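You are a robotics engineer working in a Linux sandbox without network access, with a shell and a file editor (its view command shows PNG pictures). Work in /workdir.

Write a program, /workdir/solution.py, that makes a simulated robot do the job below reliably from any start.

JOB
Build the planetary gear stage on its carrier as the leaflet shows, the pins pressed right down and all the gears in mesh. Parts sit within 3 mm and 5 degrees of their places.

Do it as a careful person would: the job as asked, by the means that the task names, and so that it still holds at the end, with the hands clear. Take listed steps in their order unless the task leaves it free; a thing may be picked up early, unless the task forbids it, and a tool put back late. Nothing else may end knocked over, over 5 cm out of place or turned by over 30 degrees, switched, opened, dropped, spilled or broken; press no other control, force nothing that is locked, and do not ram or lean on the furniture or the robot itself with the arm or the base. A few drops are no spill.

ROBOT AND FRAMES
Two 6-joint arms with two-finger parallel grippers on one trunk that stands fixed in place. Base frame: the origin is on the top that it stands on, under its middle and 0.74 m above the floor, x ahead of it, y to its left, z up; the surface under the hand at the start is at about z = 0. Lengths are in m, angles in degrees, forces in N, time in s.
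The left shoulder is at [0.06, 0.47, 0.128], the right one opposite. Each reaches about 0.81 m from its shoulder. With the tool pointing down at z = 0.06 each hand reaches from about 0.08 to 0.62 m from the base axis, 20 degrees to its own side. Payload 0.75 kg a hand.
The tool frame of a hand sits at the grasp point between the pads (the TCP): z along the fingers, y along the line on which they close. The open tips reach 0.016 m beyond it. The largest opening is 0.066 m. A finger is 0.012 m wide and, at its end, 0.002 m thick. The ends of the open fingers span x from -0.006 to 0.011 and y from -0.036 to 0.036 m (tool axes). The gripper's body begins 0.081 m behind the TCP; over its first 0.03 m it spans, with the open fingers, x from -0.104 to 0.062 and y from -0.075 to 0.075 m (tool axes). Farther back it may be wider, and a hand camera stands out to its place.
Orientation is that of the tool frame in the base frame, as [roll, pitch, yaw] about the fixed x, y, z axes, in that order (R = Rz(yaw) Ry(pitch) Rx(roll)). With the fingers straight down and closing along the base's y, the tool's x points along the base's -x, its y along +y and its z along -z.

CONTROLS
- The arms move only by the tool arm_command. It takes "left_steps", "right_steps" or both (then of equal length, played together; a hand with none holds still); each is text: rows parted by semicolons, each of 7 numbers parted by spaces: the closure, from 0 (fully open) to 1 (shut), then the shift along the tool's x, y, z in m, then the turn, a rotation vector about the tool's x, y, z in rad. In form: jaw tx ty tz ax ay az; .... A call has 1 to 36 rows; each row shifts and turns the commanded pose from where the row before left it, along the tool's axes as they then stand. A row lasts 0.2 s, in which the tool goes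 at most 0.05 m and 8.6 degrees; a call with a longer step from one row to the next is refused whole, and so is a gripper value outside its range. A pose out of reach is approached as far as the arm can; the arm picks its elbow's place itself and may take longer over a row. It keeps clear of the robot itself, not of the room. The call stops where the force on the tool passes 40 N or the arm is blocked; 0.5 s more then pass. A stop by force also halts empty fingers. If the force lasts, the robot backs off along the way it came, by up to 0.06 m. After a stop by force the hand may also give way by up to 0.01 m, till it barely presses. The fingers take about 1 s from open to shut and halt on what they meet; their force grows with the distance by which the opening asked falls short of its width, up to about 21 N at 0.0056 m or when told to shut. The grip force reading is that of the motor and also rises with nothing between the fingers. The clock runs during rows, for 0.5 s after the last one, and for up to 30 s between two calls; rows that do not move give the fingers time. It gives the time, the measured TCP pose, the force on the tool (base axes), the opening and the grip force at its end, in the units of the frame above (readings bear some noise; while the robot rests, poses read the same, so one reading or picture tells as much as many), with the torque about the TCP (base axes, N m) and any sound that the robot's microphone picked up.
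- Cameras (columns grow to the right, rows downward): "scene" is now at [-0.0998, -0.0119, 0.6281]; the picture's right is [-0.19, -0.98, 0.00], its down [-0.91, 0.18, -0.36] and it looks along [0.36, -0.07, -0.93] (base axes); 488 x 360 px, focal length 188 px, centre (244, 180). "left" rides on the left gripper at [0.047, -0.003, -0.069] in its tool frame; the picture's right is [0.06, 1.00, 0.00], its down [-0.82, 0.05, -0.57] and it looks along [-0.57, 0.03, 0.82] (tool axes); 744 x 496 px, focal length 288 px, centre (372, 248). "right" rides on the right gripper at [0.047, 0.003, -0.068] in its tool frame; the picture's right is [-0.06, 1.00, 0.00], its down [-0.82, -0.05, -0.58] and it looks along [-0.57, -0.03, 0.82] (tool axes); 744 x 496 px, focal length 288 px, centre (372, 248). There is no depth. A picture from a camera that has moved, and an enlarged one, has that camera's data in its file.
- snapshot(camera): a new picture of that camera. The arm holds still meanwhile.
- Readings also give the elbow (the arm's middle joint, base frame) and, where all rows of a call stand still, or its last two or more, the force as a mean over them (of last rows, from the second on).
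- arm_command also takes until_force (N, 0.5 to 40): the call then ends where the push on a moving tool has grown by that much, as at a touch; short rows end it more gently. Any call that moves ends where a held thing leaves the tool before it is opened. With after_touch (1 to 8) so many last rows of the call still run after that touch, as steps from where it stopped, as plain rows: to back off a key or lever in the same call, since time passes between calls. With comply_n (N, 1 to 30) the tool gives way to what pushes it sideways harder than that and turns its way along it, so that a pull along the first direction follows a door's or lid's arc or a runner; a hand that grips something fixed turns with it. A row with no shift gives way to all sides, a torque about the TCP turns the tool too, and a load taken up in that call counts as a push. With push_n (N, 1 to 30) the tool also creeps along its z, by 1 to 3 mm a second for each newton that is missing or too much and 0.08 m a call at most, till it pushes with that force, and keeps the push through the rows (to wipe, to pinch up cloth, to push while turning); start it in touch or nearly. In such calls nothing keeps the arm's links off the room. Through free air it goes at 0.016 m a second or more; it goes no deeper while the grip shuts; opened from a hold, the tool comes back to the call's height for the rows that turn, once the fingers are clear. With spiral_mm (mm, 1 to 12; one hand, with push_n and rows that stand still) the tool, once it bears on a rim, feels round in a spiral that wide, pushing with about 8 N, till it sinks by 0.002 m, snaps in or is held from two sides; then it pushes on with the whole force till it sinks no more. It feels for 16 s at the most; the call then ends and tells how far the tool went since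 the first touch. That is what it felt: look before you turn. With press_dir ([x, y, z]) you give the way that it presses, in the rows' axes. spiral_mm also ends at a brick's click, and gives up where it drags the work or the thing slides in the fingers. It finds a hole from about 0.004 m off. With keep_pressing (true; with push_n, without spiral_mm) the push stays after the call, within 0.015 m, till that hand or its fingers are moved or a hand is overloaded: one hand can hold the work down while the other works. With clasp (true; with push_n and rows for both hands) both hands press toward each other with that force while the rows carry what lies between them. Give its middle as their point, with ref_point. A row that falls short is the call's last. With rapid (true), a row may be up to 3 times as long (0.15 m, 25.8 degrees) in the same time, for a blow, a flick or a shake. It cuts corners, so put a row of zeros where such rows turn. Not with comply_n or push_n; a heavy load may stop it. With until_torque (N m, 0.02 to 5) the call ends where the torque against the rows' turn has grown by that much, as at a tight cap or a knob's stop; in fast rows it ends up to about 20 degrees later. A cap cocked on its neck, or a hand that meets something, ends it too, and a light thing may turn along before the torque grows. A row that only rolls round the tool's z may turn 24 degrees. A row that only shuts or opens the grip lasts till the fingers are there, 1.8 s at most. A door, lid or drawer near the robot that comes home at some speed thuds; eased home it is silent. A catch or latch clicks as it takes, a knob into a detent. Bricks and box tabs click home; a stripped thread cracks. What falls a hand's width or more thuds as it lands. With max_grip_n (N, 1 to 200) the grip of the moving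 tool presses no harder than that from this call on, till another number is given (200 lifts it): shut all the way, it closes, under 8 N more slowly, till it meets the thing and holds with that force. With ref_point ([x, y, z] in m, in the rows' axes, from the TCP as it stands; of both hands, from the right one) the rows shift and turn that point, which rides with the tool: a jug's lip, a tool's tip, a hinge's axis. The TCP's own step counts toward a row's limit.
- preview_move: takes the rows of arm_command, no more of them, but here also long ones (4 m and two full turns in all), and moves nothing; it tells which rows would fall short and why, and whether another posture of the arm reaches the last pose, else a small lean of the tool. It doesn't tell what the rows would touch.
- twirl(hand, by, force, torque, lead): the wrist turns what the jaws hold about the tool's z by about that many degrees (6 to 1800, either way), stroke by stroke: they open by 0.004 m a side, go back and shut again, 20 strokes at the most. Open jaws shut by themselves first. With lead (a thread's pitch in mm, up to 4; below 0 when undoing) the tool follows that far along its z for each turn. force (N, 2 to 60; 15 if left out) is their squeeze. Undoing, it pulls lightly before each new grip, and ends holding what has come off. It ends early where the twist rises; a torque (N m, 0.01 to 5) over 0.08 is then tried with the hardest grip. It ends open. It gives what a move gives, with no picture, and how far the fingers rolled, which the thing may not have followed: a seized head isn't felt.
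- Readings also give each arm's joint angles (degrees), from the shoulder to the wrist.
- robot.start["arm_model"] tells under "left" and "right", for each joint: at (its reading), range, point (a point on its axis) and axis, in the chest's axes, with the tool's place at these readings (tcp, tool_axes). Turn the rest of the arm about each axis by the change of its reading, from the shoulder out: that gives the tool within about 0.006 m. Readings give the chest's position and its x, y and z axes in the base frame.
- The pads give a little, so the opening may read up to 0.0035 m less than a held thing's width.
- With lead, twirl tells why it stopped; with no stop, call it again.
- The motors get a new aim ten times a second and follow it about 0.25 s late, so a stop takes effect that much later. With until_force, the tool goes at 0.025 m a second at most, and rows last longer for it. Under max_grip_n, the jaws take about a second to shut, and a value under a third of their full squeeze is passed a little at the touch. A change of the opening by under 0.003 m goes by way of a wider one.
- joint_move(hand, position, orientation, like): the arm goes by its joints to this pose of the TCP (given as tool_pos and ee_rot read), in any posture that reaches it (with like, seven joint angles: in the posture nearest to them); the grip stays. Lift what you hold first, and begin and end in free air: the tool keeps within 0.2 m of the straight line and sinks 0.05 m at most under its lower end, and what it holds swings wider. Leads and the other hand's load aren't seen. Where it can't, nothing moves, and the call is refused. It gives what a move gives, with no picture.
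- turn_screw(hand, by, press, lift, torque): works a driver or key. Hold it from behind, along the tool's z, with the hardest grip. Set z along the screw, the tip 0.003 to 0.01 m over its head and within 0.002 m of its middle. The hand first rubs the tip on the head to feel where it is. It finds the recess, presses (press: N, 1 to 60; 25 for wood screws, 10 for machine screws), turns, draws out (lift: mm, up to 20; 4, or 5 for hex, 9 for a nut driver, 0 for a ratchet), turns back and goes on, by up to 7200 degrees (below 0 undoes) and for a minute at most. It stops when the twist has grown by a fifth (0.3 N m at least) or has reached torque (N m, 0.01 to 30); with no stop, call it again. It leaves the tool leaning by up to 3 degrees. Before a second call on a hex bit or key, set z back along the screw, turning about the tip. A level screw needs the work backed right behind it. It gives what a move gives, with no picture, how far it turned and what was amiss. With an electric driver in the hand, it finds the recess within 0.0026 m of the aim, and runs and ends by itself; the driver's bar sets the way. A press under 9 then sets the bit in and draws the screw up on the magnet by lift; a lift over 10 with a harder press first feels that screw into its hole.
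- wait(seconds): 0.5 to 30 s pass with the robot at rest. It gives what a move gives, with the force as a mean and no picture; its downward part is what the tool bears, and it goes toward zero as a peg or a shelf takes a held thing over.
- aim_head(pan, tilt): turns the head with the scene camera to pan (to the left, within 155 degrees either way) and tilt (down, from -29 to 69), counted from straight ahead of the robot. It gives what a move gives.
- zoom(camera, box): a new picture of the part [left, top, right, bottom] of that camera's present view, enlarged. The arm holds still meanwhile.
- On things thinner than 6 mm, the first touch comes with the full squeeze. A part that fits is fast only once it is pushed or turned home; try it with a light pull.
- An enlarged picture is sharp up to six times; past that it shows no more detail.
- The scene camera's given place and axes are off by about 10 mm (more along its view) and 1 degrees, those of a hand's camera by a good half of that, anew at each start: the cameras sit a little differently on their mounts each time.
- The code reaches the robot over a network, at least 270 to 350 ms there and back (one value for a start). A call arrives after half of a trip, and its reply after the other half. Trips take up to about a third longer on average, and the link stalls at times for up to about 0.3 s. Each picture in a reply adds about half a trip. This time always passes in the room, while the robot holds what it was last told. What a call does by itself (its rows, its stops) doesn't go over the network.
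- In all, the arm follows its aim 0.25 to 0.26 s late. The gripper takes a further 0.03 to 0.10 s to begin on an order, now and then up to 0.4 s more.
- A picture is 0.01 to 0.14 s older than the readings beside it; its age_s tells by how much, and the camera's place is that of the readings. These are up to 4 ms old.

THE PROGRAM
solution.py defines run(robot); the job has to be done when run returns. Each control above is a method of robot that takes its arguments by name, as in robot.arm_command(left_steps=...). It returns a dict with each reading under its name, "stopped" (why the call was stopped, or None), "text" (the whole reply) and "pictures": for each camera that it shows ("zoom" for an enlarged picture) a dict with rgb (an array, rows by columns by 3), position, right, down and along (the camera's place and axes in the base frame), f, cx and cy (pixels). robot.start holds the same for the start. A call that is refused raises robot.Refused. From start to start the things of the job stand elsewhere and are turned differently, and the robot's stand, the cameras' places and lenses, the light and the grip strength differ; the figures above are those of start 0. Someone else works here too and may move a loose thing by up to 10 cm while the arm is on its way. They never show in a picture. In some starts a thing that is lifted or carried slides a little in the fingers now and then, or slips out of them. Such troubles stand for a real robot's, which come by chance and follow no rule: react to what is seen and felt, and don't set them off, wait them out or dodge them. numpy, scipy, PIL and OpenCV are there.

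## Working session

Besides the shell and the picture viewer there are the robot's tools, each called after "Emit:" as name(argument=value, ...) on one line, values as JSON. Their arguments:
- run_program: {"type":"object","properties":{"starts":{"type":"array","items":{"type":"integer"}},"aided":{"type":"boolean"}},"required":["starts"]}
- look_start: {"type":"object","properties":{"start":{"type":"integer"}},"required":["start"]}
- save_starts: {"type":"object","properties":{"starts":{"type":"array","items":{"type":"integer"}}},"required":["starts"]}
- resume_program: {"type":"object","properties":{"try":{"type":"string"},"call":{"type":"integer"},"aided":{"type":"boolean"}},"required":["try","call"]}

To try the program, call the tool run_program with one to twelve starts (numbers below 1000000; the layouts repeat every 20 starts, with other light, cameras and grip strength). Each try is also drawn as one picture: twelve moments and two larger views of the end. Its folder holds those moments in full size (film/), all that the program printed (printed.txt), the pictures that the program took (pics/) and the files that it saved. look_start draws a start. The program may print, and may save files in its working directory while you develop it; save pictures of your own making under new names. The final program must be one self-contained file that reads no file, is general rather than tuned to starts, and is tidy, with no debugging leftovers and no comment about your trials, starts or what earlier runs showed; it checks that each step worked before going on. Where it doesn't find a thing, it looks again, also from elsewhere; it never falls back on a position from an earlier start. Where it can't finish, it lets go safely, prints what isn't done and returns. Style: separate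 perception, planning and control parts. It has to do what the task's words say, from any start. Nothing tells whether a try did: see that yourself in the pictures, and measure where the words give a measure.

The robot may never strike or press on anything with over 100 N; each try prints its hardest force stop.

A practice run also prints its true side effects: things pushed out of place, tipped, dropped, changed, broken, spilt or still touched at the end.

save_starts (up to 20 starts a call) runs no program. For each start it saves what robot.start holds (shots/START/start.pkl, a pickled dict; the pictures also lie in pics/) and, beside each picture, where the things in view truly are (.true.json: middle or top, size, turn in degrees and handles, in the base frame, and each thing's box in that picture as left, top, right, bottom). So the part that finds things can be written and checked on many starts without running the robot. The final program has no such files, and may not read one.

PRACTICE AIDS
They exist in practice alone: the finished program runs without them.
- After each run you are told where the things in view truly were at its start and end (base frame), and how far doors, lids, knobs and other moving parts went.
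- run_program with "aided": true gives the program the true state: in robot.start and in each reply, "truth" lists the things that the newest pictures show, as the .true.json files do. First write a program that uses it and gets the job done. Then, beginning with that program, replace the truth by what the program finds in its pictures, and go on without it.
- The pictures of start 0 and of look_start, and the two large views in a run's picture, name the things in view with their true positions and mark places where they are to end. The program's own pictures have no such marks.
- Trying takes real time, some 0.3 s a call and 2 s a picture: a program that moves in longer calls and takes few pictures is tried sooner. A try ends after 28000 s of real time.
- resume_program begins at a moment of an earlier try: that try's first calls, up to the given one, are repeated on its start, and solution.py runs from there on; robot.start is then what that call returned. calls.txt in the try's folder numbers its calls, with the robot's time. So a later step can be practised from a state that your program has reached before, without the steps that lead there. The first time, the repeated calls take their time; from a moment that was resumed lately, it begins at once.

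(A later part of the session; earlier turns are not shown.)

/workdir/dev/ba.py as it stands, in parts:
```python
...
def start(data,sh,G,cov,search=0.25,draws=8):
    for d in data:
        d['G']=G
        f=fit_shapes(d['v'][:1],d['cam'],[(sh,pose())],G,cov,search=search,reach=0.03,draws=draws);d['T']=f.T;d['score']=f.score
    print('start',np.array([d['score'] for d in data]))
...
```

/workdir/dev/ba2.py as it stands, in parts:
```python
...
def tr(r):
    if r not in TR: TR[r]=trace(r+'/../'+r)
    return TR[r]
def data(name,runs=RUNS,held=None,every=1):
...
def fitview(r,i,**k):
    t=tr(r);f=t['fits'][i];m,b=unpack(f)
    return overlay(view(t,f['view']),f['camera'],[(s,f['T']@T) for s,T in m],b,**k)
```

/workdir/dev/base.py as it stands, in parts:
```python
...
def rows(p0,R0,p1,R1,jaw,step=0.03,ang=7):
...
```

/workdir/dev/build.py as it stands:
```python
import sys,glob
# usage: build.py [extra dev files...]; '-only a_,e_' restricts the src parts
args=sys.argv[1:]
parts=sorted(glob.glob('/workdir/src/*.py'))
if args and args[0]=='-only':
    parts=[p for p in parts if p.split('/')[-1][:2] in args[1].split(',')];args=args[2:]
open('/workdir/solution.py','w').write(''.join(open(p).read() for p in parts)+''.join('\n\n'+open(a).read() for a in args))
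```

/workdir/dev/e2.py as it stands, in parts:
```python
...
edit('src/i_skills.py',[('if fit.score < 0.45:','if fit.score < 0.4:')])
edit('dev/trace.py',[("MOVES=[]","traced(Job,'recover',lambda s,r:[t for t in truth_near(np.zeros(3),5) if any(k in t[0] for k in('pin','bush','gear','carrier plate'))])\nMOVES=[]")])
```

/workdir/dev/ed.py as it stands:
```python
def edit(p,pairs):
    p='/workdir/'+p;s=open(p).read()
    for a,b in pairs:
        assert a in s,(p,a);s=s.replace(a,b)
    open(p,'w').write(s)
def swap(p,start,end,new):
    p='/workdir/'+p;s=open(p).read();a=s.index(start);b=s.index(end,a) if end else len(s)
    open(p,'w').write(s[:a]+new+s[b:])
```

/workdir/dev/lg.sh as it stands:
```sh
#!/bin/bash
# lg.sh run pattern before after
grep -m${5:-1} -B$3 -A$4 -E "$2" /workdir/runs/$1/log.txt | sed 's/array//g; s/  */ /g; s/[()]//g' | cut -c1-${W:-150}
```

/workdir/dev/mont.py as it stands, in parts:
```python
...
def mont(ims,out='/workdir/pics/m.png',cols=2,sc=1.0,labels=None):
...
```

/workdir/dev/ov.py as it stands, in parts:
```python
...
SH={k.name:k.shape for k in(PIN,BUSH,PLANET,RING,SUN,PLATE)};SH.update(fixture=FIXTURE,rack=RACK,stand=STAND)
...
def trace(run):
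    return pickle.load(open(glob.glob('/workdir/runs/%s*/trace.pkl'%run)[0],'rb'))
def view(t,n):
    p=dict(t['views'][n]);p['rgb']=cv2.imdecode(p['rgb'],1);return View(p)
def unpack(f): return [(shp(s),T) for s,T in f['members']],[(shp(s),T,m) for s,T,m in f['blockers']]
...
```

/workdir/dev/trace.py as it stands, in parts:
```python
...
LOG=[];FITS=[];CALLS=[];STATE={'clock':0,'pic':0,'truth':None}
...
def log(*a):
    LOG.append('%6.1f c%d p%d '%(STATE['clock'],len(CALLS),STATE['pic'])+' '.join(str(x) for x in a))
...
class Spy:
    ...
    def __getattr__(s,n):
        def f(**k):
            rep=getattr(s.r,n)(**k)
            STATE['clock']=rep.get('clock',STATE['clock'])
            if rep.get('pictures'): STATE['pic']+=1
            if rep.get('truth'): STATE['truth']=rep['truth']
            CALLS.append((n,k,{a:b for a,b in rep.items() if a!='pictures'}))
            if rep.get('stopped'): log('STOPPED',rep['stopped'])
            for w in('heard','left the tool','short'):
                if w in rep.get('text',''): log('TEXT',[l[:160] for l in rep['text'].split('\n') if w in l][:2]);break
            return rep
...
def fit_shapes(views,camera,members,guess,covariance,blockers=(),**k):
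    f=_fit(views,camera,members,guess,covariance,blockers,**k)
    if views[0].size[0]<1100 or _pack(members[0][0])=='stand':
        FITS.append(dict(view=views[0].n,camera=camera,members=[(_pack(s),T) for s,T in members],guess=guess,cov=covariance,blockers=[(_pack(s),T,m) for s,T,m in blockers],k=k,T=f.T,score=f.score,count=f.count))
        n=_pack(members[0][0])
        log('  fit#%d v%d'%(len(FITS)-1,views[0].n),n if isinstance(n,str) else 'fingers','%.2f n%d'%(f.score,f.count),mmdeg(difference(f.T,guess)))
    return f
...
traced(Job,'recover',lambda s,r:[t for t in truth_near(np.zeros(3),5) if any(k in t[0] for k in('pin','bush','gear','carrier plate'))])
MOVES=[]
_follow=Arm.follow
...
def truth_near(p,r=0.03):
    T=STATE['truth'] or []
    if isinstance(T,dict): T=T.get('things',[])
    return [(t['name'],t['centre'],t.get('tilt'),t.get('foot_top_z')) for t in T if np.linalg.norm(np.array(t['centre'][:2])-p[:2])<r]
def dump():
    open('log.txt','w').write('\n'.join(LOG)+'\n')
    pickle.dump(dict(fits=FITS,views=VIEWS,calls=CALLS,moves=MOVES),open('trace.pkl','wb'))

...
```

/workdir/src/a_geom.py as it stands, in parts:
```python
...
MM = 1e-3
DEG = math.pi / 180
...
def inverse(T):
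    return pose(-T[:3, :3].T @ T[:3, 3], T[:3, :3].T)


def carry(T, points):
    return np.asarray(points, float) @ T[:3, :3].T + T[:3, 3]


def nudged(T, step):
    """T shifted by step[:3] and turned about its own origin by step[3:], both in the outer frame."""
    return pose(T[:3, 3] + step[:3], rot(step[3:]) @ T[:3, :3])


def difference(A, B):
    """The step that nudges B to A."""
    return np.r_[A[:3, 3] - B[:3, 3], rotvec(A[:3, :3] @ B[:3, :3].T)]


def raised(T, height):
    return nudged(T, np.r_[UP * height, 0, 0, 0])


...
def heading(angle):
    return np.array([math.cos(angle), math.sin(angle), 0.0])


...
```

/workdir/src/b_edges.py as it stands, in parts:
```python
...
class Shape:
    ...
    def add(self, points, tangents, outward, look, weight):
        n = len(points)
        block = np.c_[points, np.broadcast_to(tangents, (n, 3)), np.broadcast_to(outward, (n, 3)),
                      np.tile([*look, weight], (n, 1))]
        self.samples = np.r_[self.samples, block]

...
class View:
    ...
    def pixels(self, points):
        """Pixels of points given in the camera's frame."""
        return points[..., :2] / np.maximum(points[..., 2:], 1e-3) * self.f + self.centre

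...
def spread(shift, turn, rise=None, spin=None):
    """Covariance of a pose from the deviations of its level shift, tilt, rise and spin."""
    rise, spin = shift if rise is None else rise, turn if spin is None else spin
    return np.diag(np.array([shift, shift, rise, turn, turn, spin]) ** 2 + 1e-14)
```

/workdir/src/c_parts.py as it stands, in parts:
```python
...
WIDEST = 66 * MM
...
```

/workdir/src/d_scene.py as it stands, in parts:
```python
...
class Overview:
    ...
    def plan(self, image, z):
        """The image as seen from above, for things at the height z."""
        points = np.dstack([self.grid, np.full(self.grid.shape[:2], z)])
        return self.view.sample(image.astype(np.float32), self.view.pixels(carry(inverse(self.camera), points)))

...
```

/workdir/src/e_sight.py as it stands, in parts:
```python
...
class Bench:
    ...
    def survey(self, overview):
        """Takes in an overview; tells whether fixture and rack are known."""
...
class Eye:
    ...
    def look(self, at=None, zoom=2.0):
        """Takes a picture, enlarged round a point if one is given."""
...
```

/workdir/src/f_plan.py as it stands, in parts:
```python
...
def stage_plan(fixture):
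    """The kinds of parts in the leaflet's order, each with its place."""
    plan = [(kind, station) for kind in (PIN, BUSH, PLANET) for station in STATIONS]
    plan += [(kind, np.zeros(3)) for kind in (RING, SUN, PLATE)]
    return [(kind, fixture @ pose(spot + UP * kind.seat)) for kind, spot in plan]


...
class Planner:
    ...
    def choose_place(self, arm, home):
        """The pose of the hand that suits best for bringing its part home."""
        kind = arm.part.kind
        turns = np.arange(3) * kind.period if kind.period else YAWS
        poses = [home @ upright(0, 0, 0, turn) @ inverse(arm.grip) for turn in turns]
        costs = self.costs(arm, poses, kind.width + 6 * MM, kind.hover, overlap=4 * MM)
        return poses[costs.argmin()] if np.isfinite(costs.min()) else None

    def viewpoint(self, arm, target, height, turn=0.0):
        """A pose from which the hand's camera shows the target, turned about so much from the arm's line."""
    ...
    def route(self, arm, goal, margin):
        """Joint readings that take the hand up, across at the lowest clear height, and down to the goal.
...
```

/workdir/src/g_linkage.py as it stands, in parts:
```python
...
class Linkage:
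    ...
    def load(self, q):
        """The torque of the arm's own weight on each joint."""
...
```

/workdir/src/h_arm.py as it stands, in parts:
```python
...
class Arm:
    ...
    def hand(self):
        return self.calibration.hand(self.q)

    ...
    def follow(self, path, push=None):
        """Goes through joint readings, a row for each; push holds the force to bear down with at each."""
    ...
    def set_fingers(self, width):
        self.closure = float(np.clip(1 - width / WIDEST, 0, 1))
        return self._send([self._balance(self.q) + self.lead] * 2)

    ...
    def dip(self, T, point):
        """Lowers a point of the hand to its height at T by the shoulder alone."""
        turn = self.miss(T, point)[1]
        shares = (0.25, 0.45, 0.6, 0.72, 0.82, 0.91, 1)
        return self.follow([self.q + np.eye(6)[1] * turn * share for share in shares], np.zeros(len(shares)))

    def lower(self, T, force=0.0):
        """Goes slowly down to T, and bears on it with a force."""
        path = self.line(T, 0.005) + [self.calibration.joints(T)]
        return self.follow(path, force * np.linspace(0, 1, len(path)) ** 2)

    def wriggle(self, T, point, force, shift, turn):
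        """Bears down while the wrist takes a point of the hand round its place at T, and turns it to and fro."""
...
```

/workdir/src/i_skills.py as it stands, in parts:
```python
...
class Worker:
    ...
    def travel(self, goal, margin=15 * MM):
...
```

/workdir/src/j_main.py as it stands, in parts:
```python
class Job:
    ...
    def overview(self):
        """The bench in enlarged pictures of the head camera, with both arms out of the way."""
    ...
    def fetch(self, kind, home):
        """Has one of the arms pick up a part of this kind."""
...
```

View /workdir/pics/m.png

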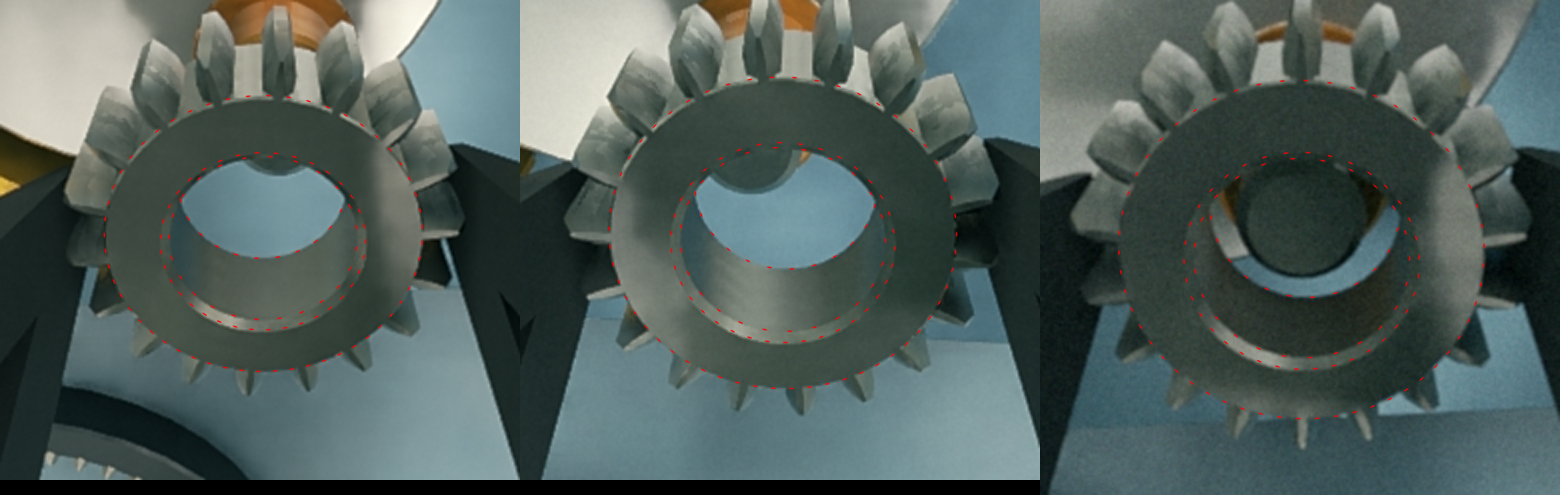

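```bash
cd /workdir/dev; cat > reg.py <<'E'
# re-runs recorded fits with a changed shape
from ba2 import *
import copy
RUNS=[os.path.basename(p) for p in sorted(glob.glob('/workdir/runs/015_*'))]
def recorded(name,runs=RUNS):
    for r in runs:
        t=tr(r);seen=set()
        for i,f in enumerate(t['fits']):
            if isinstance(f['members'][0][0],str) and f['members'][0][0]==name and f['view'] not in seen:
                seen.add(f['view']);yield r,i,t,f
def anyshape(s,which=None):
    s=copy.deepcopy(s);s.samples[:,9:11]=0;return s
def test(name,variants,every=1):
    R=[[] for _ in variants];rng=np.random.default_rng(0)
    for r,i,t,f in list(recorded(name))[::every]:
        if f['score']<0.1: continue
        m,b=unpack(f);v=view(t,f['view']);held=f['camera'][2,3]<0
        a=rng.uniform(0,6.28);off=nudged(f['T'],np.r_[heading(a)*0.014,0,0,0])
        for k,sh in enumerate(variants):
            mm=[(sh,m[0][1])]+m[1:]
            x=fit_shapes([v],f['camera'],mm,f['guess'],f['cov'],b,**f['k'])
            w=fit_shapes([v],f['camera'],mm,off,spread(0.5*MM,1*DEG),b)
            d=difference(x.T@m[0][1],f['T']@m[0][1]);R[k].append([held,x.score,w.score,np.linalg.norm(d[:3])*1e3,np.linalg.norm(d[3:5])/DEG,int(r[9:]),i])
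    for k,x in enumerate(R):
        x=np.array(x)
        for h in(0,1):
            y=x[x[:,0]==h]
            if len(y): print(name,k,'held' if h else 'free',len(y),'score',np.percentile(y[:,1],[0,10,50]),'wrong',np.percentile(y[:,2],[50,90,100]),'d',np.percentile(y[:,3],[50,90,100]),'tilt',np.percentile(y[:,4],[90,100]),y[y[:,3].argmax(),5:],y[y[:,1].argmin(),5:])
if __name__=='__main__':
    for n in sys.argv[1:]: test(n,[SH[n],anyshape(SH[n])])
E
(python3 reg.py planet sun > a.txt &  python3 reg.py plate ring > b.txt; wait); cat a.txt b.txt; cd ../runs; grep -E "fixture 0\.[0-4]" 015*/log.txt | cut -c1-130
```

```text
planet 0 free 105 score [0.35 0.53 0.7 ] wrong [0.09 0.13 0.15] d [0. 0. 0.] tilt [0. 0.] [120. 103.] [129. 138.]
planet 0 held 113 score [0.34 0.39 0.58] wrong [0.08 0.12 0.16] d [0. 0. 0.] tilt [0. 0.] [120. 105.] [  5. 133.]
planet 1 free 105 score [0.53 0.6  0.71] wrong [0.13 0.18 0.23] d [0.05 0.23 1.34] tilt [0.31 1.87] [120. 116.] [120. 133.]
planet 1 held 113 score [0.57 0.6  0.66] wrong [0.13 0.17 0.21] d [0.07 0.23 0.63] tilt [0.58 1.14] [  5. 142.] [131. 149.]
sun 0 free 27 score [0.52 0.61 0.68] wrong [0.16 0.23 0.25] d [0. 0. 0.] tilt [0. 0.] [120. 201.] [127. 160.]
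sun 0 held 21 score [0.57 0.6  0.67] wrong [0.17 0.23 0.24] d [0. 0. 0.] tilt [0. 0.] [120. 204.] [121. 167.]
sun 1 free 27 score [0.53 0.61 0.69] wrong [0.18 0.26 0.28] d [0.02 0.04 0.07] tilt [0.03 0.04] [129. 179.] [127. 160.]
sun 1 held 21 score [0.58 0.63 0.67] wrong [0.2  0.26 0.32] d [0.05 0.27 0.94] tilt [0.24 0.82] [130. 155.] [121. 167.]
plate 0 free 29 score [0.53 0.62 0.67] wrong [0.11 0.17 0.18] d [0. 0. 0.] tilt [0. 0.] [120. 214.] [129. 181.]
plate 0 held 28 score [0.48 0.49 0.51] wrong [0.1  0.15 0.16] d [0. 0. 0.] tilt [0. 0.] [120. 216.] [129. 186.]
plate 1 free 29 score [0.54 0.62 0.68] wrong [0.13 0.19 0.22] d [0.02 0.37 0.45] tilt [1.62 1.84] [128. 164.] [129. 181.]
plate 1 held 28 score [0.55 0.56 0.58] wrong [0.12 0.17 0.19] d [0.12 0.47 0.66] tilt [1.06 1.75] [132. 192.] [129. 186.]
ring 0 free 27 score [0.47 0.55 0.59] wrong [0.16 0.22 0.25] d [0. 0. 0.] tilt [0. 0.] [120. 180.] [130. 150.]
ring 0 held 27 score [0.56 0.57 0.62] wrong [0.16 0.21 0.22] d [0. 0. 0.] tilt [0. 0.] [120. 182.] [132. 153.]
ring 1 free 27 score [0.52 0.56 0.6 ] wrong [0.19 0.24 0.26] d [0.04 0.51 1.06] tilt [0.41 1.16] [121. 147.] [130. 150.]
ring 1 held 27 score [0.55 0.58 0.62] wrong [0.18 0.24 0.29] d [0.15 2.5  3.34] tilt [3.12 3.79] [130. 133.] [130. 133.]
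015_start120/log.txt: 896.9 c392 p107   fit#228 v93 fixture 0.34 n1113 [-1.02  0.49  0.51 -0.38 -0.47  0.  ]
015_start121/log.txt: 717.7 c297 p74   fit#171 v70 fixture 0.45 n965 [ 0.04 -0.09  0.31  0.15  0.09 -0.06]
015_start121/log.txt: 788.3 c325 p80   fit#187 v76 fixture 0.31 n1072 [ 0.46  0.58 -0.07 -0.37  0.1   0.03]
015_start127/log.txt: 750.8 c322 p82   fit#195 v78 fixture 0.38 n1150 [-1.13  1.08  0.92 -0.88 -0.77 -0.42]
015_start128/log.txt: 669.7 c288 p74   fit#163 v70 fixture 0.36 n1143 [-0.11  0.25 -0.32 -0.07 -0.08  0.04]
015_start129/log.txt: 791.6 c332 p91   fit#198 v82 fixture 0.32 n1161 [-0.02  0.6   0.06 -0.15  0.02 -0.19]
015_start130/log.txt: 704.0 c307 p79   fit#183 v75 fixture 0.38 n1112 [-1.59  0.25  0.02 -0.05 -0.64  0.33]
015_start131/log.txt: 811.1 c355 p85   fit#207 v81 fixture 0.39 n1180 [ 0.18  0.04  0.04 -0.03  0.    0.04]
015_start132/log.txt: 853.8 c380 p100   fit#204 v86 fixture 0.35 n1170 [ 0.48  0.44 -0.01 -0.29  0.28 -0.13]
015_start3/log.txt: 776.0 c347 p85   fit#207 v81 fixture 0.35 n1097 [-0.12 -0.16  0.06  0.06  0.08 -0.03]
015_start5/log.txt: 366.6 c163 p48   fit#105 v44 fixture 0.47 n529 [-0.24  0.32  0.07 -0.17 -0.05  0.  ]
```

```bash
cd /workdir/dev; cat > q2.py <<'E'
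from ba2 import *
ims=[]
for r in('015_start130','015_start132'):
    t=tr(r);ii=[k for k,f in enumerate(t['fits']) if f['members'][0][0]=='ring' and f['camera'][2,3]<0]
    ims+=[fitview(r,ii[-1],size=900,box=(0,0,744,400) if 0 else None,margin=30)]
mont(ims,cols=2)
E
python3 q2.py; cd ../runs; for r in 015_start{120,121,127,128,129,130,131,132,3}; do echo $r $(awk '/install .*ring/{p=1} /install .*sun/{p=0} p' $r/log.txt | grep -o "lean [0-9.]*" | cut -c6-); done
```

```text
015_start120 2.8 0.8 0.2 0.4
015_start121 2.4 0.5
015_start127 1.9 2.8 1.3
015_start128 1.6 0.4
015_start129 1.7 0.5
015_start130 2.0 7.5 1.8 1.1 1.3
015_start131 1.8 0.3
015_start132 4.0 0.5 0.4
015_start3 6.4 0.4 0.4 0.4
```

View /workdir/pics/m.png

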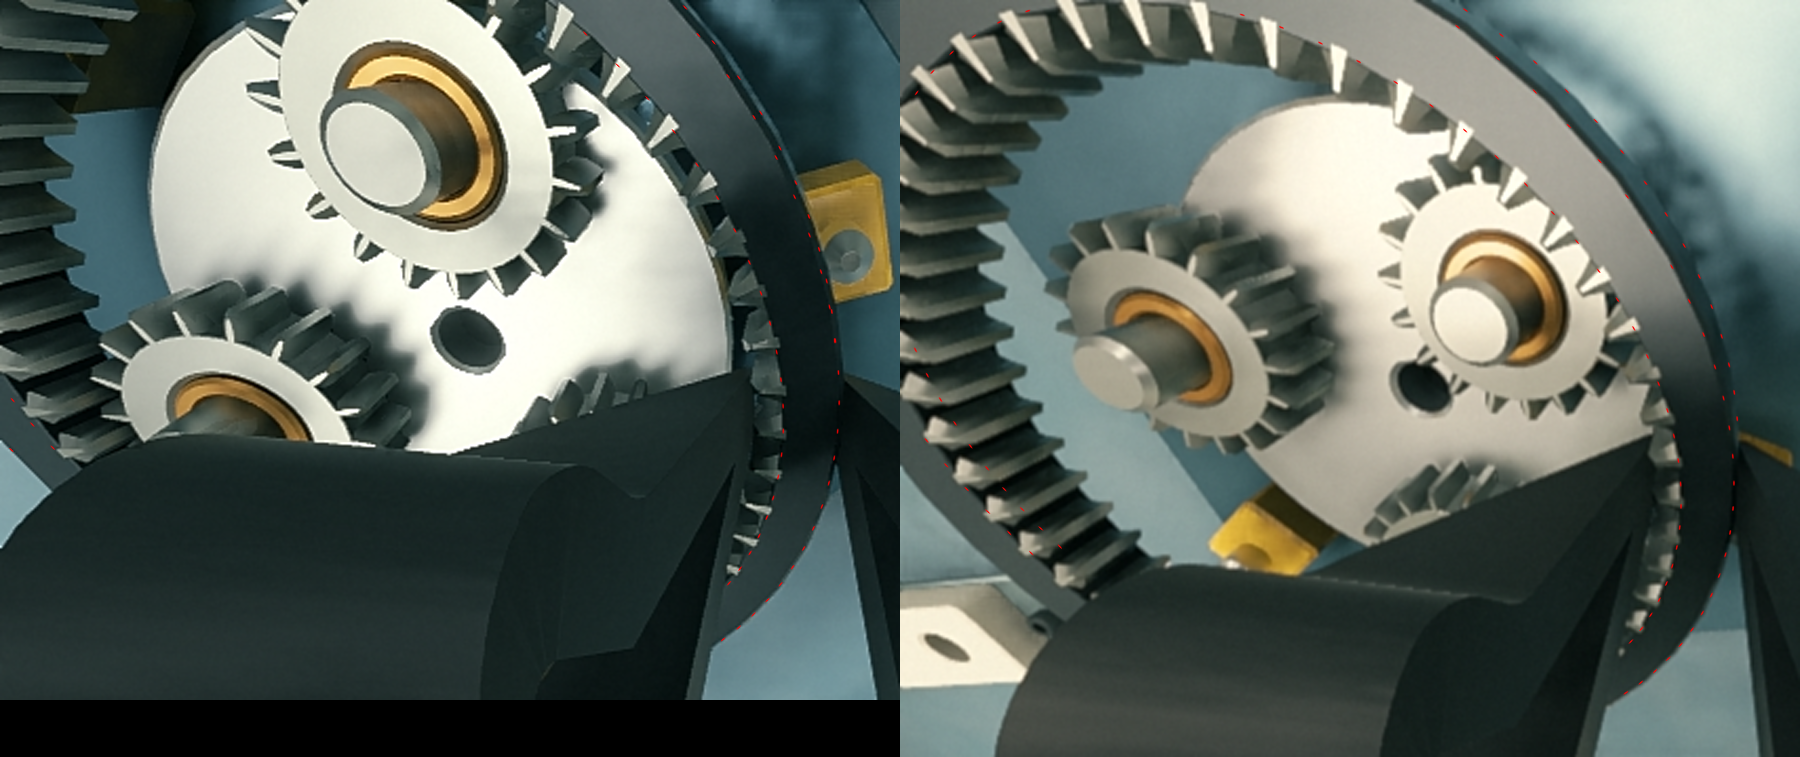

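```bash
cd /workdir/dev; cat > sm.py <<'E'
import re,glob,sys
# one letter per action: s sight, D dip(short mm), W wriggle(short), L lower(short)
for f in sorted(glob.glob('/workdir/runs/%s*/log.txt'%sys.argv[1])):
    out=f.split('/')[-2][4:]+':';kinds=sys.argv[2].split(',') if len(sys.argv)>2 else None;on=True
    for l in open(f):
        l=l.replace('array','')
        m=re.search(r"install \('(\w+)'",l)
        if m:
            on=not kinds or m[1] in kinds
            if on: out+=' |'+m[1][:3]+' '
        if not on: continue
        m=re.search(r'(dip|wriggle|lower) -> \((\w+), \(\[(.*?)\]',l)
        if m: out+='%s%.0f'%(m[1][0].upper(),float(m[3].split(',')[2]))
        if '_sight_work ->' in l: out+='s'
        if 'heard: snap' in l: out+='!'
        if ' press ' in l: out+='P'
        if 'left the tool' in l and 'STOPPED' in l: out+='[LOST]'
        elif 'STOPPED' in l: out+='[STOP]'
        if 'install TROUBLE' in l: out+='[%s]'%l.split('TROUBLE')[1].strip()[4:30]
    print(out)
E
python3 sm.py 015 ring,sun,plate; python3 sm.py 015 pin | head -6;  python3 sm.py 015 bush,planet| head -12
```

```text
start120: |rin ssssD2L-0 |sun ssD2L1L0 |pla sssD1L4W4L-0
start121: |rin ssD5W10L0 |sun ssD2L0L1 |pla sssD0L3L-1
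start122:
start124:
start127: |rin sssD3W7L1 |sun ssD1L-0L0 |pla sssssD-1L6W4L0
start128: |rin ssD1L-1 |sun ssD0L-1L-0 |pla ssD3L3L-1
start129: |rin ssD0L-1 |sun ssD6W8L1L1 |pla ssssD1L5W7L-1
start130: |rin sssssD2L0 |sun ssD3L2L-0 |pla ssssD2L0L-0
start131: |rin ssD3L-2 |sun ssssD6W8L3W1L1 |pla ssD0L1L-1
start132: |rin sssD4W9L3W1 |sun sssD5W8L-0L-0 |pla [LOST][left arm was stopped on it] |pla [plate isn't where it was] |pla sssD-0L4W2L-1
start3: |rin ssssD4W8L1 |sun ssD-0L1L-0 |pla ssD1L2L-1
start5:
start120: |pin ssssD2L1!W-2 |pin ssD2L1!W-1 |pin ssD2!L0
start121: |pin ssD1L1!W-5 |pin sssD2!L0 |pin ssD2L3W1!W-4
start122: |pin ssD1L-0!W-8 |pin ssD3L3W2!W-8 |pin sssD2!L-0
start124: |pin ssD2!L0 |pin ssD2L1!W-2 |pin ssD2L1!W-2
start127: |pin sssD1!L-0 |pin ssD5W8L3W2W1!W-2 |pin ssD2!L0
start128: |pin ssD3W7L0!W-3 |pin sssD1!L-1 |pin ssD2!L-0
start120: |bus ssD3W19L-1 |bus ssD3W21L-1 |bus ssssD4W21L-1 |pla ssD2L-1 |pla s[planet isn't seen in the h] |pla ssD-1L-0[planet doesn't sit in its ] |pla sssD2L-0[planet doesn't sit in its ] |pla ssD1L-0 |pla ssD1L-0
start121: |bus ssD0L-1 |bus sssD-0L-1 |bus ssD4W19L-1 |pla ssssD5W10L-0 |pla ssD-1L0 |pla ssssD-2L-0
start122: |bus ssD-0L-2 |bus sssD-1L-1 |bus ssD-1L-2 |pla ssssD1L-1 |pla [planet isn't seen in the h] |pla [planet isn't seen in the h] |pla [planet isn't seen in the h] |pla s[planet isn't seen in the h]
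start124: |bus sssD2L-1 |bus sssD1L-1 |bus ssD4W19L-1 |pla ssD1L-0 |pla s[planet isn't seen in the h] |pla s[planet isn't seen in the h] |pla s[planet isn't seen in the h] |pla s[planet isn't seen in the h]
start127: |bus ssD1L1 |bus ssD-0L0 |bus sssD5W21L0 |pla ssD1L-1 |pla ssD1L-0 |pla sssssD2L-0
start128: |bus ssD4W19L-0 |bus ssD3L-0 |bus ssD5W18L-1 |pla ssD-0L-1 |pla ssD1L-0 |pla ssD1L-1
start129: |bus sssD0L-1 |bus sssD1L-1 |bus sssD3W21L-1 |pla ssD0L-1 |pla ssD-0L-0 |pla sssD-1L0[planet doesn't sit in its ] |pla ssD4W8L-1
start130: |bus ssD1L-1 |bus ssD1L-0 |bus ssD0L-0 |pla ssD2L-1 |pla ssD-1L-1 |pla ssD1L-0
start131: |bus ssD6W23L-1 |bus ssssD1L-0 |bus ssD1L-1 |pla ssssD1L-0 |pla sssssD5W9L-1 |pla ssssD0L-0
start132: |bus ssD0L-0 |bus ssD-1L-1 |bus sssssD1L-1 |pla sssD5W8L-1 |pla sssD5W10L-1 |pla sssD-1L-1
start3: |bus ssssD2L-0 |bus sssD6W22L-0 |bus sssD1L-1 |pla ssssD0L-1 |pla sssD3W7L-1 |pla sssD4W9L-1
start5: |bus sssD-0L-1 |bus ssD0L-1 |bus ssD-1L-1 |pla sssssD1L-0 |pla [planet isn't seen in the h] |pla [planet isn't seen in the h] |pla [planet isn't seen in the h] |pla [planet isn't seen in the h]
```

```bash
cd /workdir/runs; W=260 ../dev/lg.sh 015_start132 "STOPPED" 4 22 | cut -c1-330; python3 - <<'E'
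import re,glob
for f in sorted(glob.glob('015_*/log.txt')):
    L=open(f).read().split('\n');out=[]
    for i,l in enumerate(L):
        if '_sight_work ->' in l:
            for b in L[i-4:i][:2]:
                m=re.search(r'fit#\d+ v\d+ (\w+) ([\d.]+) n\d+ \[(.*)\]',b)
                if m and m[1]!='fixture':
                    d=[float(x) for x in m[3].split()]
                    if max(map(abs,d[:3]))>2.5 or max(map(abs,d[3:]))>3: out.append('%s@%s %s %s'%(m[1],l.split()[0],m[2],[round(x) for x in d]))
    print(f[4:12],out)
E
```

```text
 730.2 c321 p79 fit#186 v75 plate 0.64 n233 [ 0. -0.25 -0.38 0.47 -0.38 -0.04]
 733.7 c323 p79 poise -> True, [ 0.11, -0.79, -0. , -0.29, -0.49, 0.33], 'h 0.3', {'tries': 4}
 735.4 c324 p79 set_fingers -> 0.0 -> 27.2
 737.4 c325 p79 pick -> [-0.43 0. 0.32 -0.05 -0.47 -0.33]
 741.6 c326 p79 STOPPED stopped in row 16 left hand: the held thing left the tool; the commanded pose is now the measured one
 741.6 c326 p79 TEXT ['stopped in row 16 left hand: the held thing left the tool; the commanded pose is now the measured one']
 741.6 c326 p79 travel TROUBLE the left arm was stopped on its way
 741.6 c326 p79 install TROUBLE the left arm was stopped on its way
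 743.1 c327 p79 set_fingers -> 10.0 -> 10.0
 747.2 c328 p79 travel -> 'left', [-0.4 , 4.85, 7.2 , -1.31, -0.89, 0.38], 'q', [-57., -10., 81., 0., 106., 2.]
 753.6 c337 p86 fit#187 v77 stand 0.89 n116 [-14.2 -1.55 1.01 -0.16 -0.15 0.41]
 753.6 c337 p86 survey -> ['plate', [210.0, 272.0]]
 753.6 c337 p86 recover -> ['planet gear', [0.133, -0.079, 0.035], 0, [0.028, 0.042], 'planet gear', [0.183, -0.05, 0.035], 0, [0.028, 0.042], 'planet gear', [0.133, -0.021, 0.035], 0, [0.028, 0.042], 'sun gear shaft', [0.15, -0.05, 0.046], 0, [0.016, 0.076], 
 753.6 c337 p86 install 'plate', [149.94, -50.03, 42.5 ]
 753.6 c337 p86 pick 'left', 'plate', [209.55, 272.19, 0. ], 'tilt 0'
 762.7 c338 p86 set_fingers -> 47.8 -> 48.0
 767.6 c339 p86 travel -> 'left', [-0.96, -0.16, 1.04, -0.33, -0.37, -0. ], 'q', [-54., -14., 134., 0., 58., -10.]
 767.6 c340 p87 fit#188 v78 plate 0.03 n272 [ 1.04 -7.2 0.42 0.02 -0. 1.51]
 767.6 c340 p87 pick TROUBLE the plate isn't where it was
 767.6 c340 p87 install TROUBLE the plate isn't where it was
 773.4 c341 p87 travel -> 'left', [-0.54, -0.81, -0.46, 0.06, 0.3 , -0.18], 'q', [-54., -9., 81., 0., 106., 2.]
 779.8 c350 p94 fit#189 v80 stand 0.89 n116 [-14.35 -1.83 0.97 -0.14 -0.17 0.41]
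 779.8 c350 p94 survey -> ['plate', [281.0, 275.0]]
 779.8 c350 p94 recover -> ['planet gear', [0.133, -0.079, 0.035], 0, [0.028, 0.042], 'planet gear', [0.183, -0.05, 0.035], 0, [0.028, 0.042], 'planet gear', [0.133, -0.021, 0.035], 0, [0.028, 0.042], 'sun gear shaft', [0.15, -0.05, 0.046], 0, [0.016, 0.076], 
 779.8 c350 p94 install 'plate', [149.94, -50.03, 42.5 ]
 779.8 c350 p94 pick 'left', 'plate', [281.37, 274.97, 0. ], 'tilt 0'
 788.7 c351 p94 set_fingers -> 47.8 -> 48.0
start120 ['ring@727.9 0.58 [0, 0, 0, -3, 1, 0]']
start121 ['ring@628.3 0.67 [1, -1, -4, 1, 4, 1]']
start122 []
start124 []
start127 ['ring@572.4 0.63 [0, 0, -3, -1, 2, 0]', 'ring@572.4 0.63 [0, 0, -3, -2, 2, 0]']
start128 ['pin@145.6 0.33 [4, -1, 2, 0, 0, 0]', 'pin@145.6 0.65 [3, -1, 13, 3, 15, 0]']
start129 []
start130 ['ring@541.4 0.64 [1, 0, -2, 6, 4, 0]', 'ring@551.3 0.67 [0, 0, -3, -2, 1, 1]', 'ring@562.3 0.58 [0, 0, 0, -6, -2, 0]']
start131 ['planet@491.3 0.64 [-3, 0, -1, 0, 0, 0]', 'planet@491.3 0.64 [-3, 0, -1, 0, 0, 0]']
start132 ['sun@673.2 0.61 [0, 0, 7, 0, -1, 0]', 'sun@673.2 0.61 [0, 0, 8, 0, -1, 0]']
start3/l ['bush@257.4 0.69 [1, 0, 3, 1, -1, 0]', 'bush@257.4 0.69 [1, 0, 3, 1, -1, 0]', 'planet@504.1 0.60 [2, 0, 4, 0, 1, 0]', 'planet@504.1 0.60 [2, 0, 4, 0, 1, 0]', 'ring@620.9 0.62 [0, 0, 0, -5, 0, 0]', 'ring@620.9 0.63 [1, 0, -3, 2, 3, 2]']
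start5/l []
```

```bash
cd /workdir/dev; cat > e3.py <<'E'
from ed import *
edit('dev/trace.py',[('''            rep=getattr(s.r,n)(**k)
''','''            cut=False
            if n=='arm_command' and STATE.get('drop') is not None:
                key=next(iter(k));rows=k[key].split(';')
                if STATE['drop']<len(rows)-1:
                    d=STATE['drop'];op=STATE['open'];rows=rows[:d]+[op+' '+r.split(None,1)[1] for r in rows[d:d+3]];k={key:';'.join(rows)};cut=True;STATE['drop']=None
                else: STATE['drop']=max(STATE['drop']-len(rows),0)
            rep=getattr(s.r,n)(**k)
            if cut: rep=dict(rep,stopped='practice drop: the held thing left the tool');rep[key[:-5]+'gripper_width']=0.0
'''),("MOVES=[]","""def arm_drop(arm,rows): STATE['drop']=rows;STATE['open']='%.3f'%max(0,1-(arm.part.kind.width+0.014)/WIDEST)
MOVES=[]""")])
E
python3 e3.py; cat > x2.py <<'E'
def run(robot):
    t0=time.time();rng=np.random.default_rng(int(abs(robot.start['left_tool_pos'][0])*1e4));DATA=[]
    try:
        job=Job(Spy(robot));b=job.bench
        b.survey(job.overview());plan=stage_plan(b.fixture)
        for n in(0,3,4,10,6,1,11,9):
            kind,home=plan[n]
            try:
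                w=job.fetch(kind,home);arm=w.arm
                goal=raised(job.planner.choose_place(arm,home),kind.hover);route=job.planner.route(arm,goal,12*MM)
                arm_drop(arm,int(rng.uniform(0.3,0.9)*len(route)));arm.follow(route);STATE['drop']=None
                lost=(arm.hand@arm.grip)[:3,3];arm.part=None;arm.set_fingers(WIDEST);at=lost*[1,1,0]
                log('LOST',kind.name,lost*1e3)
                for h,turn,z in((0.15,0,1.0),(0.11,30,2.0),(0.11,-30,2.0)):
                    w.travel(job.planner.viewpoint(arm,at,h,turn*DEG),30*MM);w.eye.look(at,z)
                    tt=[t for t in truth_near(at,0.3) if kind.name in t[0].replace('planet pin','pin')]
                    tt=sorted(tt,key=lambda t:np.linalg.norm(np.array(t[1][:2])-at[:2]))
                    if tt: at=np.array(tt[0][1])
                    log('DROP',kind.name,tt[:1])
                    DATA.append(dict(kind=kind.name,view=w.eye.view.n,camera=arm.camera,hand=arm.hand,lost=lost,truth=STATE['truth'],loose=[(p.kind.name,p.T,p.rest) for p in b.loose],fixture=b.fixture,rack=b.rack,card=b.card.__dict__))
            except Trouble as t:
                log('skip',t)
                for w in job.workers: w.arm.part=None;w.arm.set_fingers(WIDEST)
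    except Exception: log(traceback.format_exc());print(LOG[-1][-150:])
    pickle.dump(DATA,open('data.pkl','wb'));dump();print('real %.0f'%(time.time()-t0))
E
cd ..; python3 dev/build.py dev/trace.py dev/x2.py
```

```text
(no output)
```

Emit:
run_program(starts=[140,145,156], aided=true)

```text
start 140: the program ran to its end; ended at 305 s after 148 calls; force stops 0; side effects: none; picture: runs/016_start140/film.png
truly, at the start (base frame, m): flanged bronze bush middle [0.077, 0.088, 0.008], turned -70.0 degrees; planet gear middle [0.039, -0.145, 0.007], turned -62.0 degrees; flanged bronze bush middle [0.029, 0.171, 0.008], turned -88.0 degrees; planet gear middle [0.108, -0.314, 0.007], turned -75.0 degrees; flanged bronze bush middle [-0.023, 0.223, 0.008], turned -67.0 degrees; planet gear middle [-0.023, -0.289, 0.007], turned -106.0 degrees; sun gear shaft middle [0.215, -0.389, 0.036], turned -90.0 degrees; carrier plate middle [0.176, 0.289, 0.01], turned -45.0 degrees; ring gear middle [0.249, 0.102, 0.007], turned -102.0 degrees; planet pin middle [0.215, -0.293, 0.024], turned -90.0 degrees; planet pin middle [0.215, -0.335, 0.024], turned -90.0 degrees; steel parts dish middle [0.495, 0.43, 0.021], turned -90.0 degrees; paint brush middle [0.515, -0.51, 0.008], turned -76.0 degrees
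truly, at the end (base frame, m): flanged bronze bush middle [0.077, 0.088, 0.008], turned -70.0 degrees; planet gear middle [0.04, -0.14, 0.007], turned -71.0 degrees; flanged bronze bush middle [0.05, 0.071, 0.008], turned -81.0 degrees; planet gear middle [0.108, -0.314, 0.007], turned -75.0 degrees; flanged bronze bush middle [0.068, 0.197, 0.008], turned -75.0 degrees; planet gear middle [0.007, -0.17, 0.007], turned -148.0 degrees; sun gear shaft middle [0.255, -0.329, 0.024], turned -82.0 degrees; carrier plate middle [0.135, -0.007, 0.047], turned -80.0 degrees; ring gear middle [0.17, -0.026, 0.028], turned -121.0 degrees; planet pin middle [0.374, -0.117, 0.006], turned -176.0 degrees; planet pin middle [0.295, -0.086, 0.006], turned -94.0 degrees; gear stage leaflet middle [0.467, -0.004, 0.133], turned -85.0 degrees; paint brush middle [0.515, -0.51, 0.008], turned -76.0 degrees
real 360

start 145: the program ran to its end; ended at 354 s after 161 calls; force stops 0; side effects: none; picture: runs/016_start145/film.png
truly, at the start (base frame, m): flanged bronze bush middle [0.044, 0.186, 0.008], turned -124.0 degrees; planet gear middle [0.165, -0.06, 0.007], turned -60.0 degrees; flanged bronze bush middle [-0.026, 0.187, 0.008], turned -102.0 degrees; planet gear middle [0.042, -0.186, 0.007], turned -81.0 degrees; flanged bronze bush middle [0.041, 0.309, 0.008], turned -124.0 degrees; planet gear middle [0.129, -0.314, 0.007], turned -112.0 degrees; sun gear shaft middle [0.215, -0.289, 0.036], turned -90.0 degrees; carrier plate middle [0.187, 0.379, 0.01], turned -99.0 degrees; ring gear middle [0.198, 0.245, 0.007], turned -84.0 degrees; planet pin middle [0.215, -0.151, 0.024], turned -90.0 degrees; planet pin middle [0.215, -0.193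, 0.024], turned -90.0 degrees; planet pin middle [0.215, -0.235, 0.024], turned -90.0 degrees; steel parts dish middle [0.495, 0.53, 0.021], turned -90.0 degrees; paint brush middle [0.515, -0.41, 0.008], turned -76.0 degrees
truly, at the end (base frame, m): flanged bronze bush middle [0.06, 0.16, 0.008], turned -123.0 degrees; planet gear middle [0.165, -0.06, 0.007], turned -60.0 degrees; flanged bronze bush middle [-0.026, 0.187, 0.008], turned -102.0 degrees; planet gear middle [0.042, -0.186, 0.007], turned -81.0 degrees; flanged bronze bush middle [0.096, 0.145, 0.008], turned -108.0 degrees; planet gear middle [0.184, -0.076, 0.016], turned -112.0 degrees; sun gear shaft middle [0.347, -0.054, 0.014], turned 138.0 degrees; carrier plate middle [0.179, 0.091, 0.045], turned -92.0 degrees; ring gear middle [0.196, 0.224, 0.007], turned -87.0 degrees; planet pin middle [0.216, -0.151, 0.024], turned -80.0 degrees; planet pin middle [0.206, -0.043, 0.02], turned -68.0 degrees; planet pin middle [0.29, 0.011, 0.006], turned -99.0 degrees; gear stage leaflet middle [0.478, 0.027, 0.133], turned -99.0 degrees; paint brush middle [0.515, -0.41, 0.008], turned -76.0 degrees; steel parts dish middle [0.495, 0.53, 0.021], turned -90.0 degrees
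real 412

start 156: the program ran to its end; ended at 385 s after 166 calls; force stops 0; side effects: none; picture: runs/016_start156/film.png
truly, at the start (base frame, m): flanged bronze bush middle [0.25, -0.24, 0.008], turned 104.0 degrees; planet gear middle [0.241, 0.057, 0.007], turned 126.0 degrees; flanged bronze bush middle [0.255, -0.319, 0.008], turned 72.0 degrees; planet gear middle [0.24, 0.147, 0.007], turned 112.0 degrees; flanged bronze bush middle [0.141, -0.281, 0.008], turned 73.0 degrees; planet gear middle [0.131, 0.145, 0.007], turned 92.0 degrees; sun gear shaft middle [0.035, 0.239, 0.036], turned 90.0 degrees; carrier plate middle [0.199, -0.472, 0.01], turned 92.0 degrees; ring gear middle [0.02, -0.243, 0.007], turned 64.0 degrees; planet pin middle [0.035, 0.101, 0.024], turned 90.0 degrees; planet pin middle [0.035, 0.143, 0.024], turned 90.0 degrees; planet pin middle [0.035, 0.185, 0.024], turned 90.0 degrees
truly, at the end (base frame, m): flanged bronze bush middle [0.25, -0.24, 0.008], turned 104.0 degrees; planet gear middle [0.202, 0.043, 0.007], turned 122.0 degrees; flanged bronze bush middle [0.215, -0.282, 0.01], turned -128.0 degrees; planet gear middle [0.24, 0.147, 0.007], turned 112.0 degrees; flanged bronze bush middle [0.111, -0.155, 0.02], turned 5.0 degrees; planet gear middle [0.131, 0.145, 0.007], turned 92.0 degrees; sun gear shaft middle [0.156, 0.073, 0.014], turned -163.0 degrees; carrier plate middle [0.17, -0.158, 0.02], turned 153.0 degrees; ring gear middle [0.056, -0.156, 0.025], turned 83.0 degrees; planet pin middle [0.035, 0.101, 0.024], turned 90.0 degrees; planet pin middle [0.09, 0.042, 0.006], turned 95.0 degrees; planet pin middle [0.132, -0.042, 0.016], turned 90.0 degrees; gear stage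 leaflet middle [-0.218, -0.042, 0.133], turned 97.0 degrees
real 439
```

```bash
cd /workdir/dev; grep -hE "LOST|skip" ../runs/016*/log.txt | cut -c1-100 | sed 's/  */ /g' | tr '\n' ';'; cat > q5.py <<'E'
from ba2 import *
NM={'pin':'planet pin','bush':'flanged bronze bush','planet':'planet gear','sun':'sun gear shaft','plate':'carrier plate','ring':'ring gear'}
def drops(runs=('016_start140','016_start145','016_start156')):
    for r in runs:
        D=pickle.load(open(f'/workdir/runs/{r}/data.pkl','rb'));t=tr(r)
        for k in range(0,len(D)-2,3):
            ds=D[k:k+3]
            for d in ds: d['v']=view(t,d['view']);d['run']=r
            yield ds
def truth(d):
    T=d['truth'];T=T.get('things',[]) if isinstance(T,dict) else T
    c=[x for x in T if x['name']==NM[d['kind']] and not any(np.linalg.norm(np.array(x['centre'][:2])-P[:2,3])<0.012 for n,P,_ in d['loose'] if n==d['kind'])]
    return sorted(c,key=lambda x:np.linalg.norm(np.array(x['centre'][:2])-d['lost'][:2]))
if __name__=='__main__':
    ims=[];lab=[]
    for ds in drops():
        d=ds[1];c=truth(d)
        if not c: continue
        p=d['v'].pixels(carry(inverse(d['camera']),c[0]['centre']));s=230 if d['kind'] in('ring','plate') else 110
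        M=np.array([[150/s,0,150-p[0]*150/s],[0,150/s,150-p[1]*150/s]]);ims.append(cv2.warpAffine(d['v'].rgb,M,(300,300),flags=cv2.INTER_CUBIC));lab.append('%d %s %s'%(len(lab),d['kind'],c[0].get('tilt')))
    print(c[0]);mont(ims,cols=6,labels=lab)
E
python3 q5.py
```

```text
 52.2 c26 p12 LOST pin [186.69 -56.63 57.75]; 97.0 c43 p19 skip the bush isn't where it was; 119.7 c55 p21 LOST bush [97.39 19.38 65.1 ]; 158.5 c73 p26 LOST sun [ 245.12 -273.33 55.92]; 191.1 c90 p31 LOST planet [ 56.1 -125.27 59.94]; 221.7 c106 p36 LOST pin [170.04 -71.85 67.34]; 262.5 c125 p41 LOST plate [192.59 60.07 85.42]; 294.4 c142 p46 LOST ring [149.03 -50.97 57.5 ]; 59.2 c27 p12 LOST pin [185.33 42.35 60.23]; 120.2 c51 p20 LOST bush [126.6 102.77 72.18]; 149.6 c68 p25 LOST bush [ 86.85 122.16 48.17]; 192.5 c86 p30 LOST sun [ 229.51 -115.29 76.28]; 235.0 c103 p35 LOST planet [183.25 -39.49 85.65]; 267.3 c121 p40 LOST pin [192.18 -5.51 77.95]; 312.3 c139 p45 LOST plate [154.52 56.96 87.83]; 343.2 c155 p50 LOST ring [196.05 181.08 58.26]; 69.8 c28 p12 LOST pin [105.21 -71.62 56.83]; 126.8 c52 p20 LOST bush [ 79.09 -119.63 64.71]; 156.5 c68 p25 LOST bush [ 193.9 -194.03 51.78]; 204.1 c87 p30 LOST sun [133.15 -37.91 48.94]; 248.0 c106 p35 LOST planet [175.13 24.2 50.15]; 295.5 c125 p40 LOST pin [99.11 15.5 69.02]; 341.4 c144 p45 LOST plate [ 116.2 -110.15 88.24]; 373.1 c160 p50 LOST ring [ 89.97 -109.65 56.11];{'name': 'ring gear', 'centre': [0.056, -0.156, 0.025], 'size': [0.124, 0.124, 0.014], 'yaw': 83.0, 'tilt': 18, 'foot_top_z': [-0.008, 0.058]}
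```

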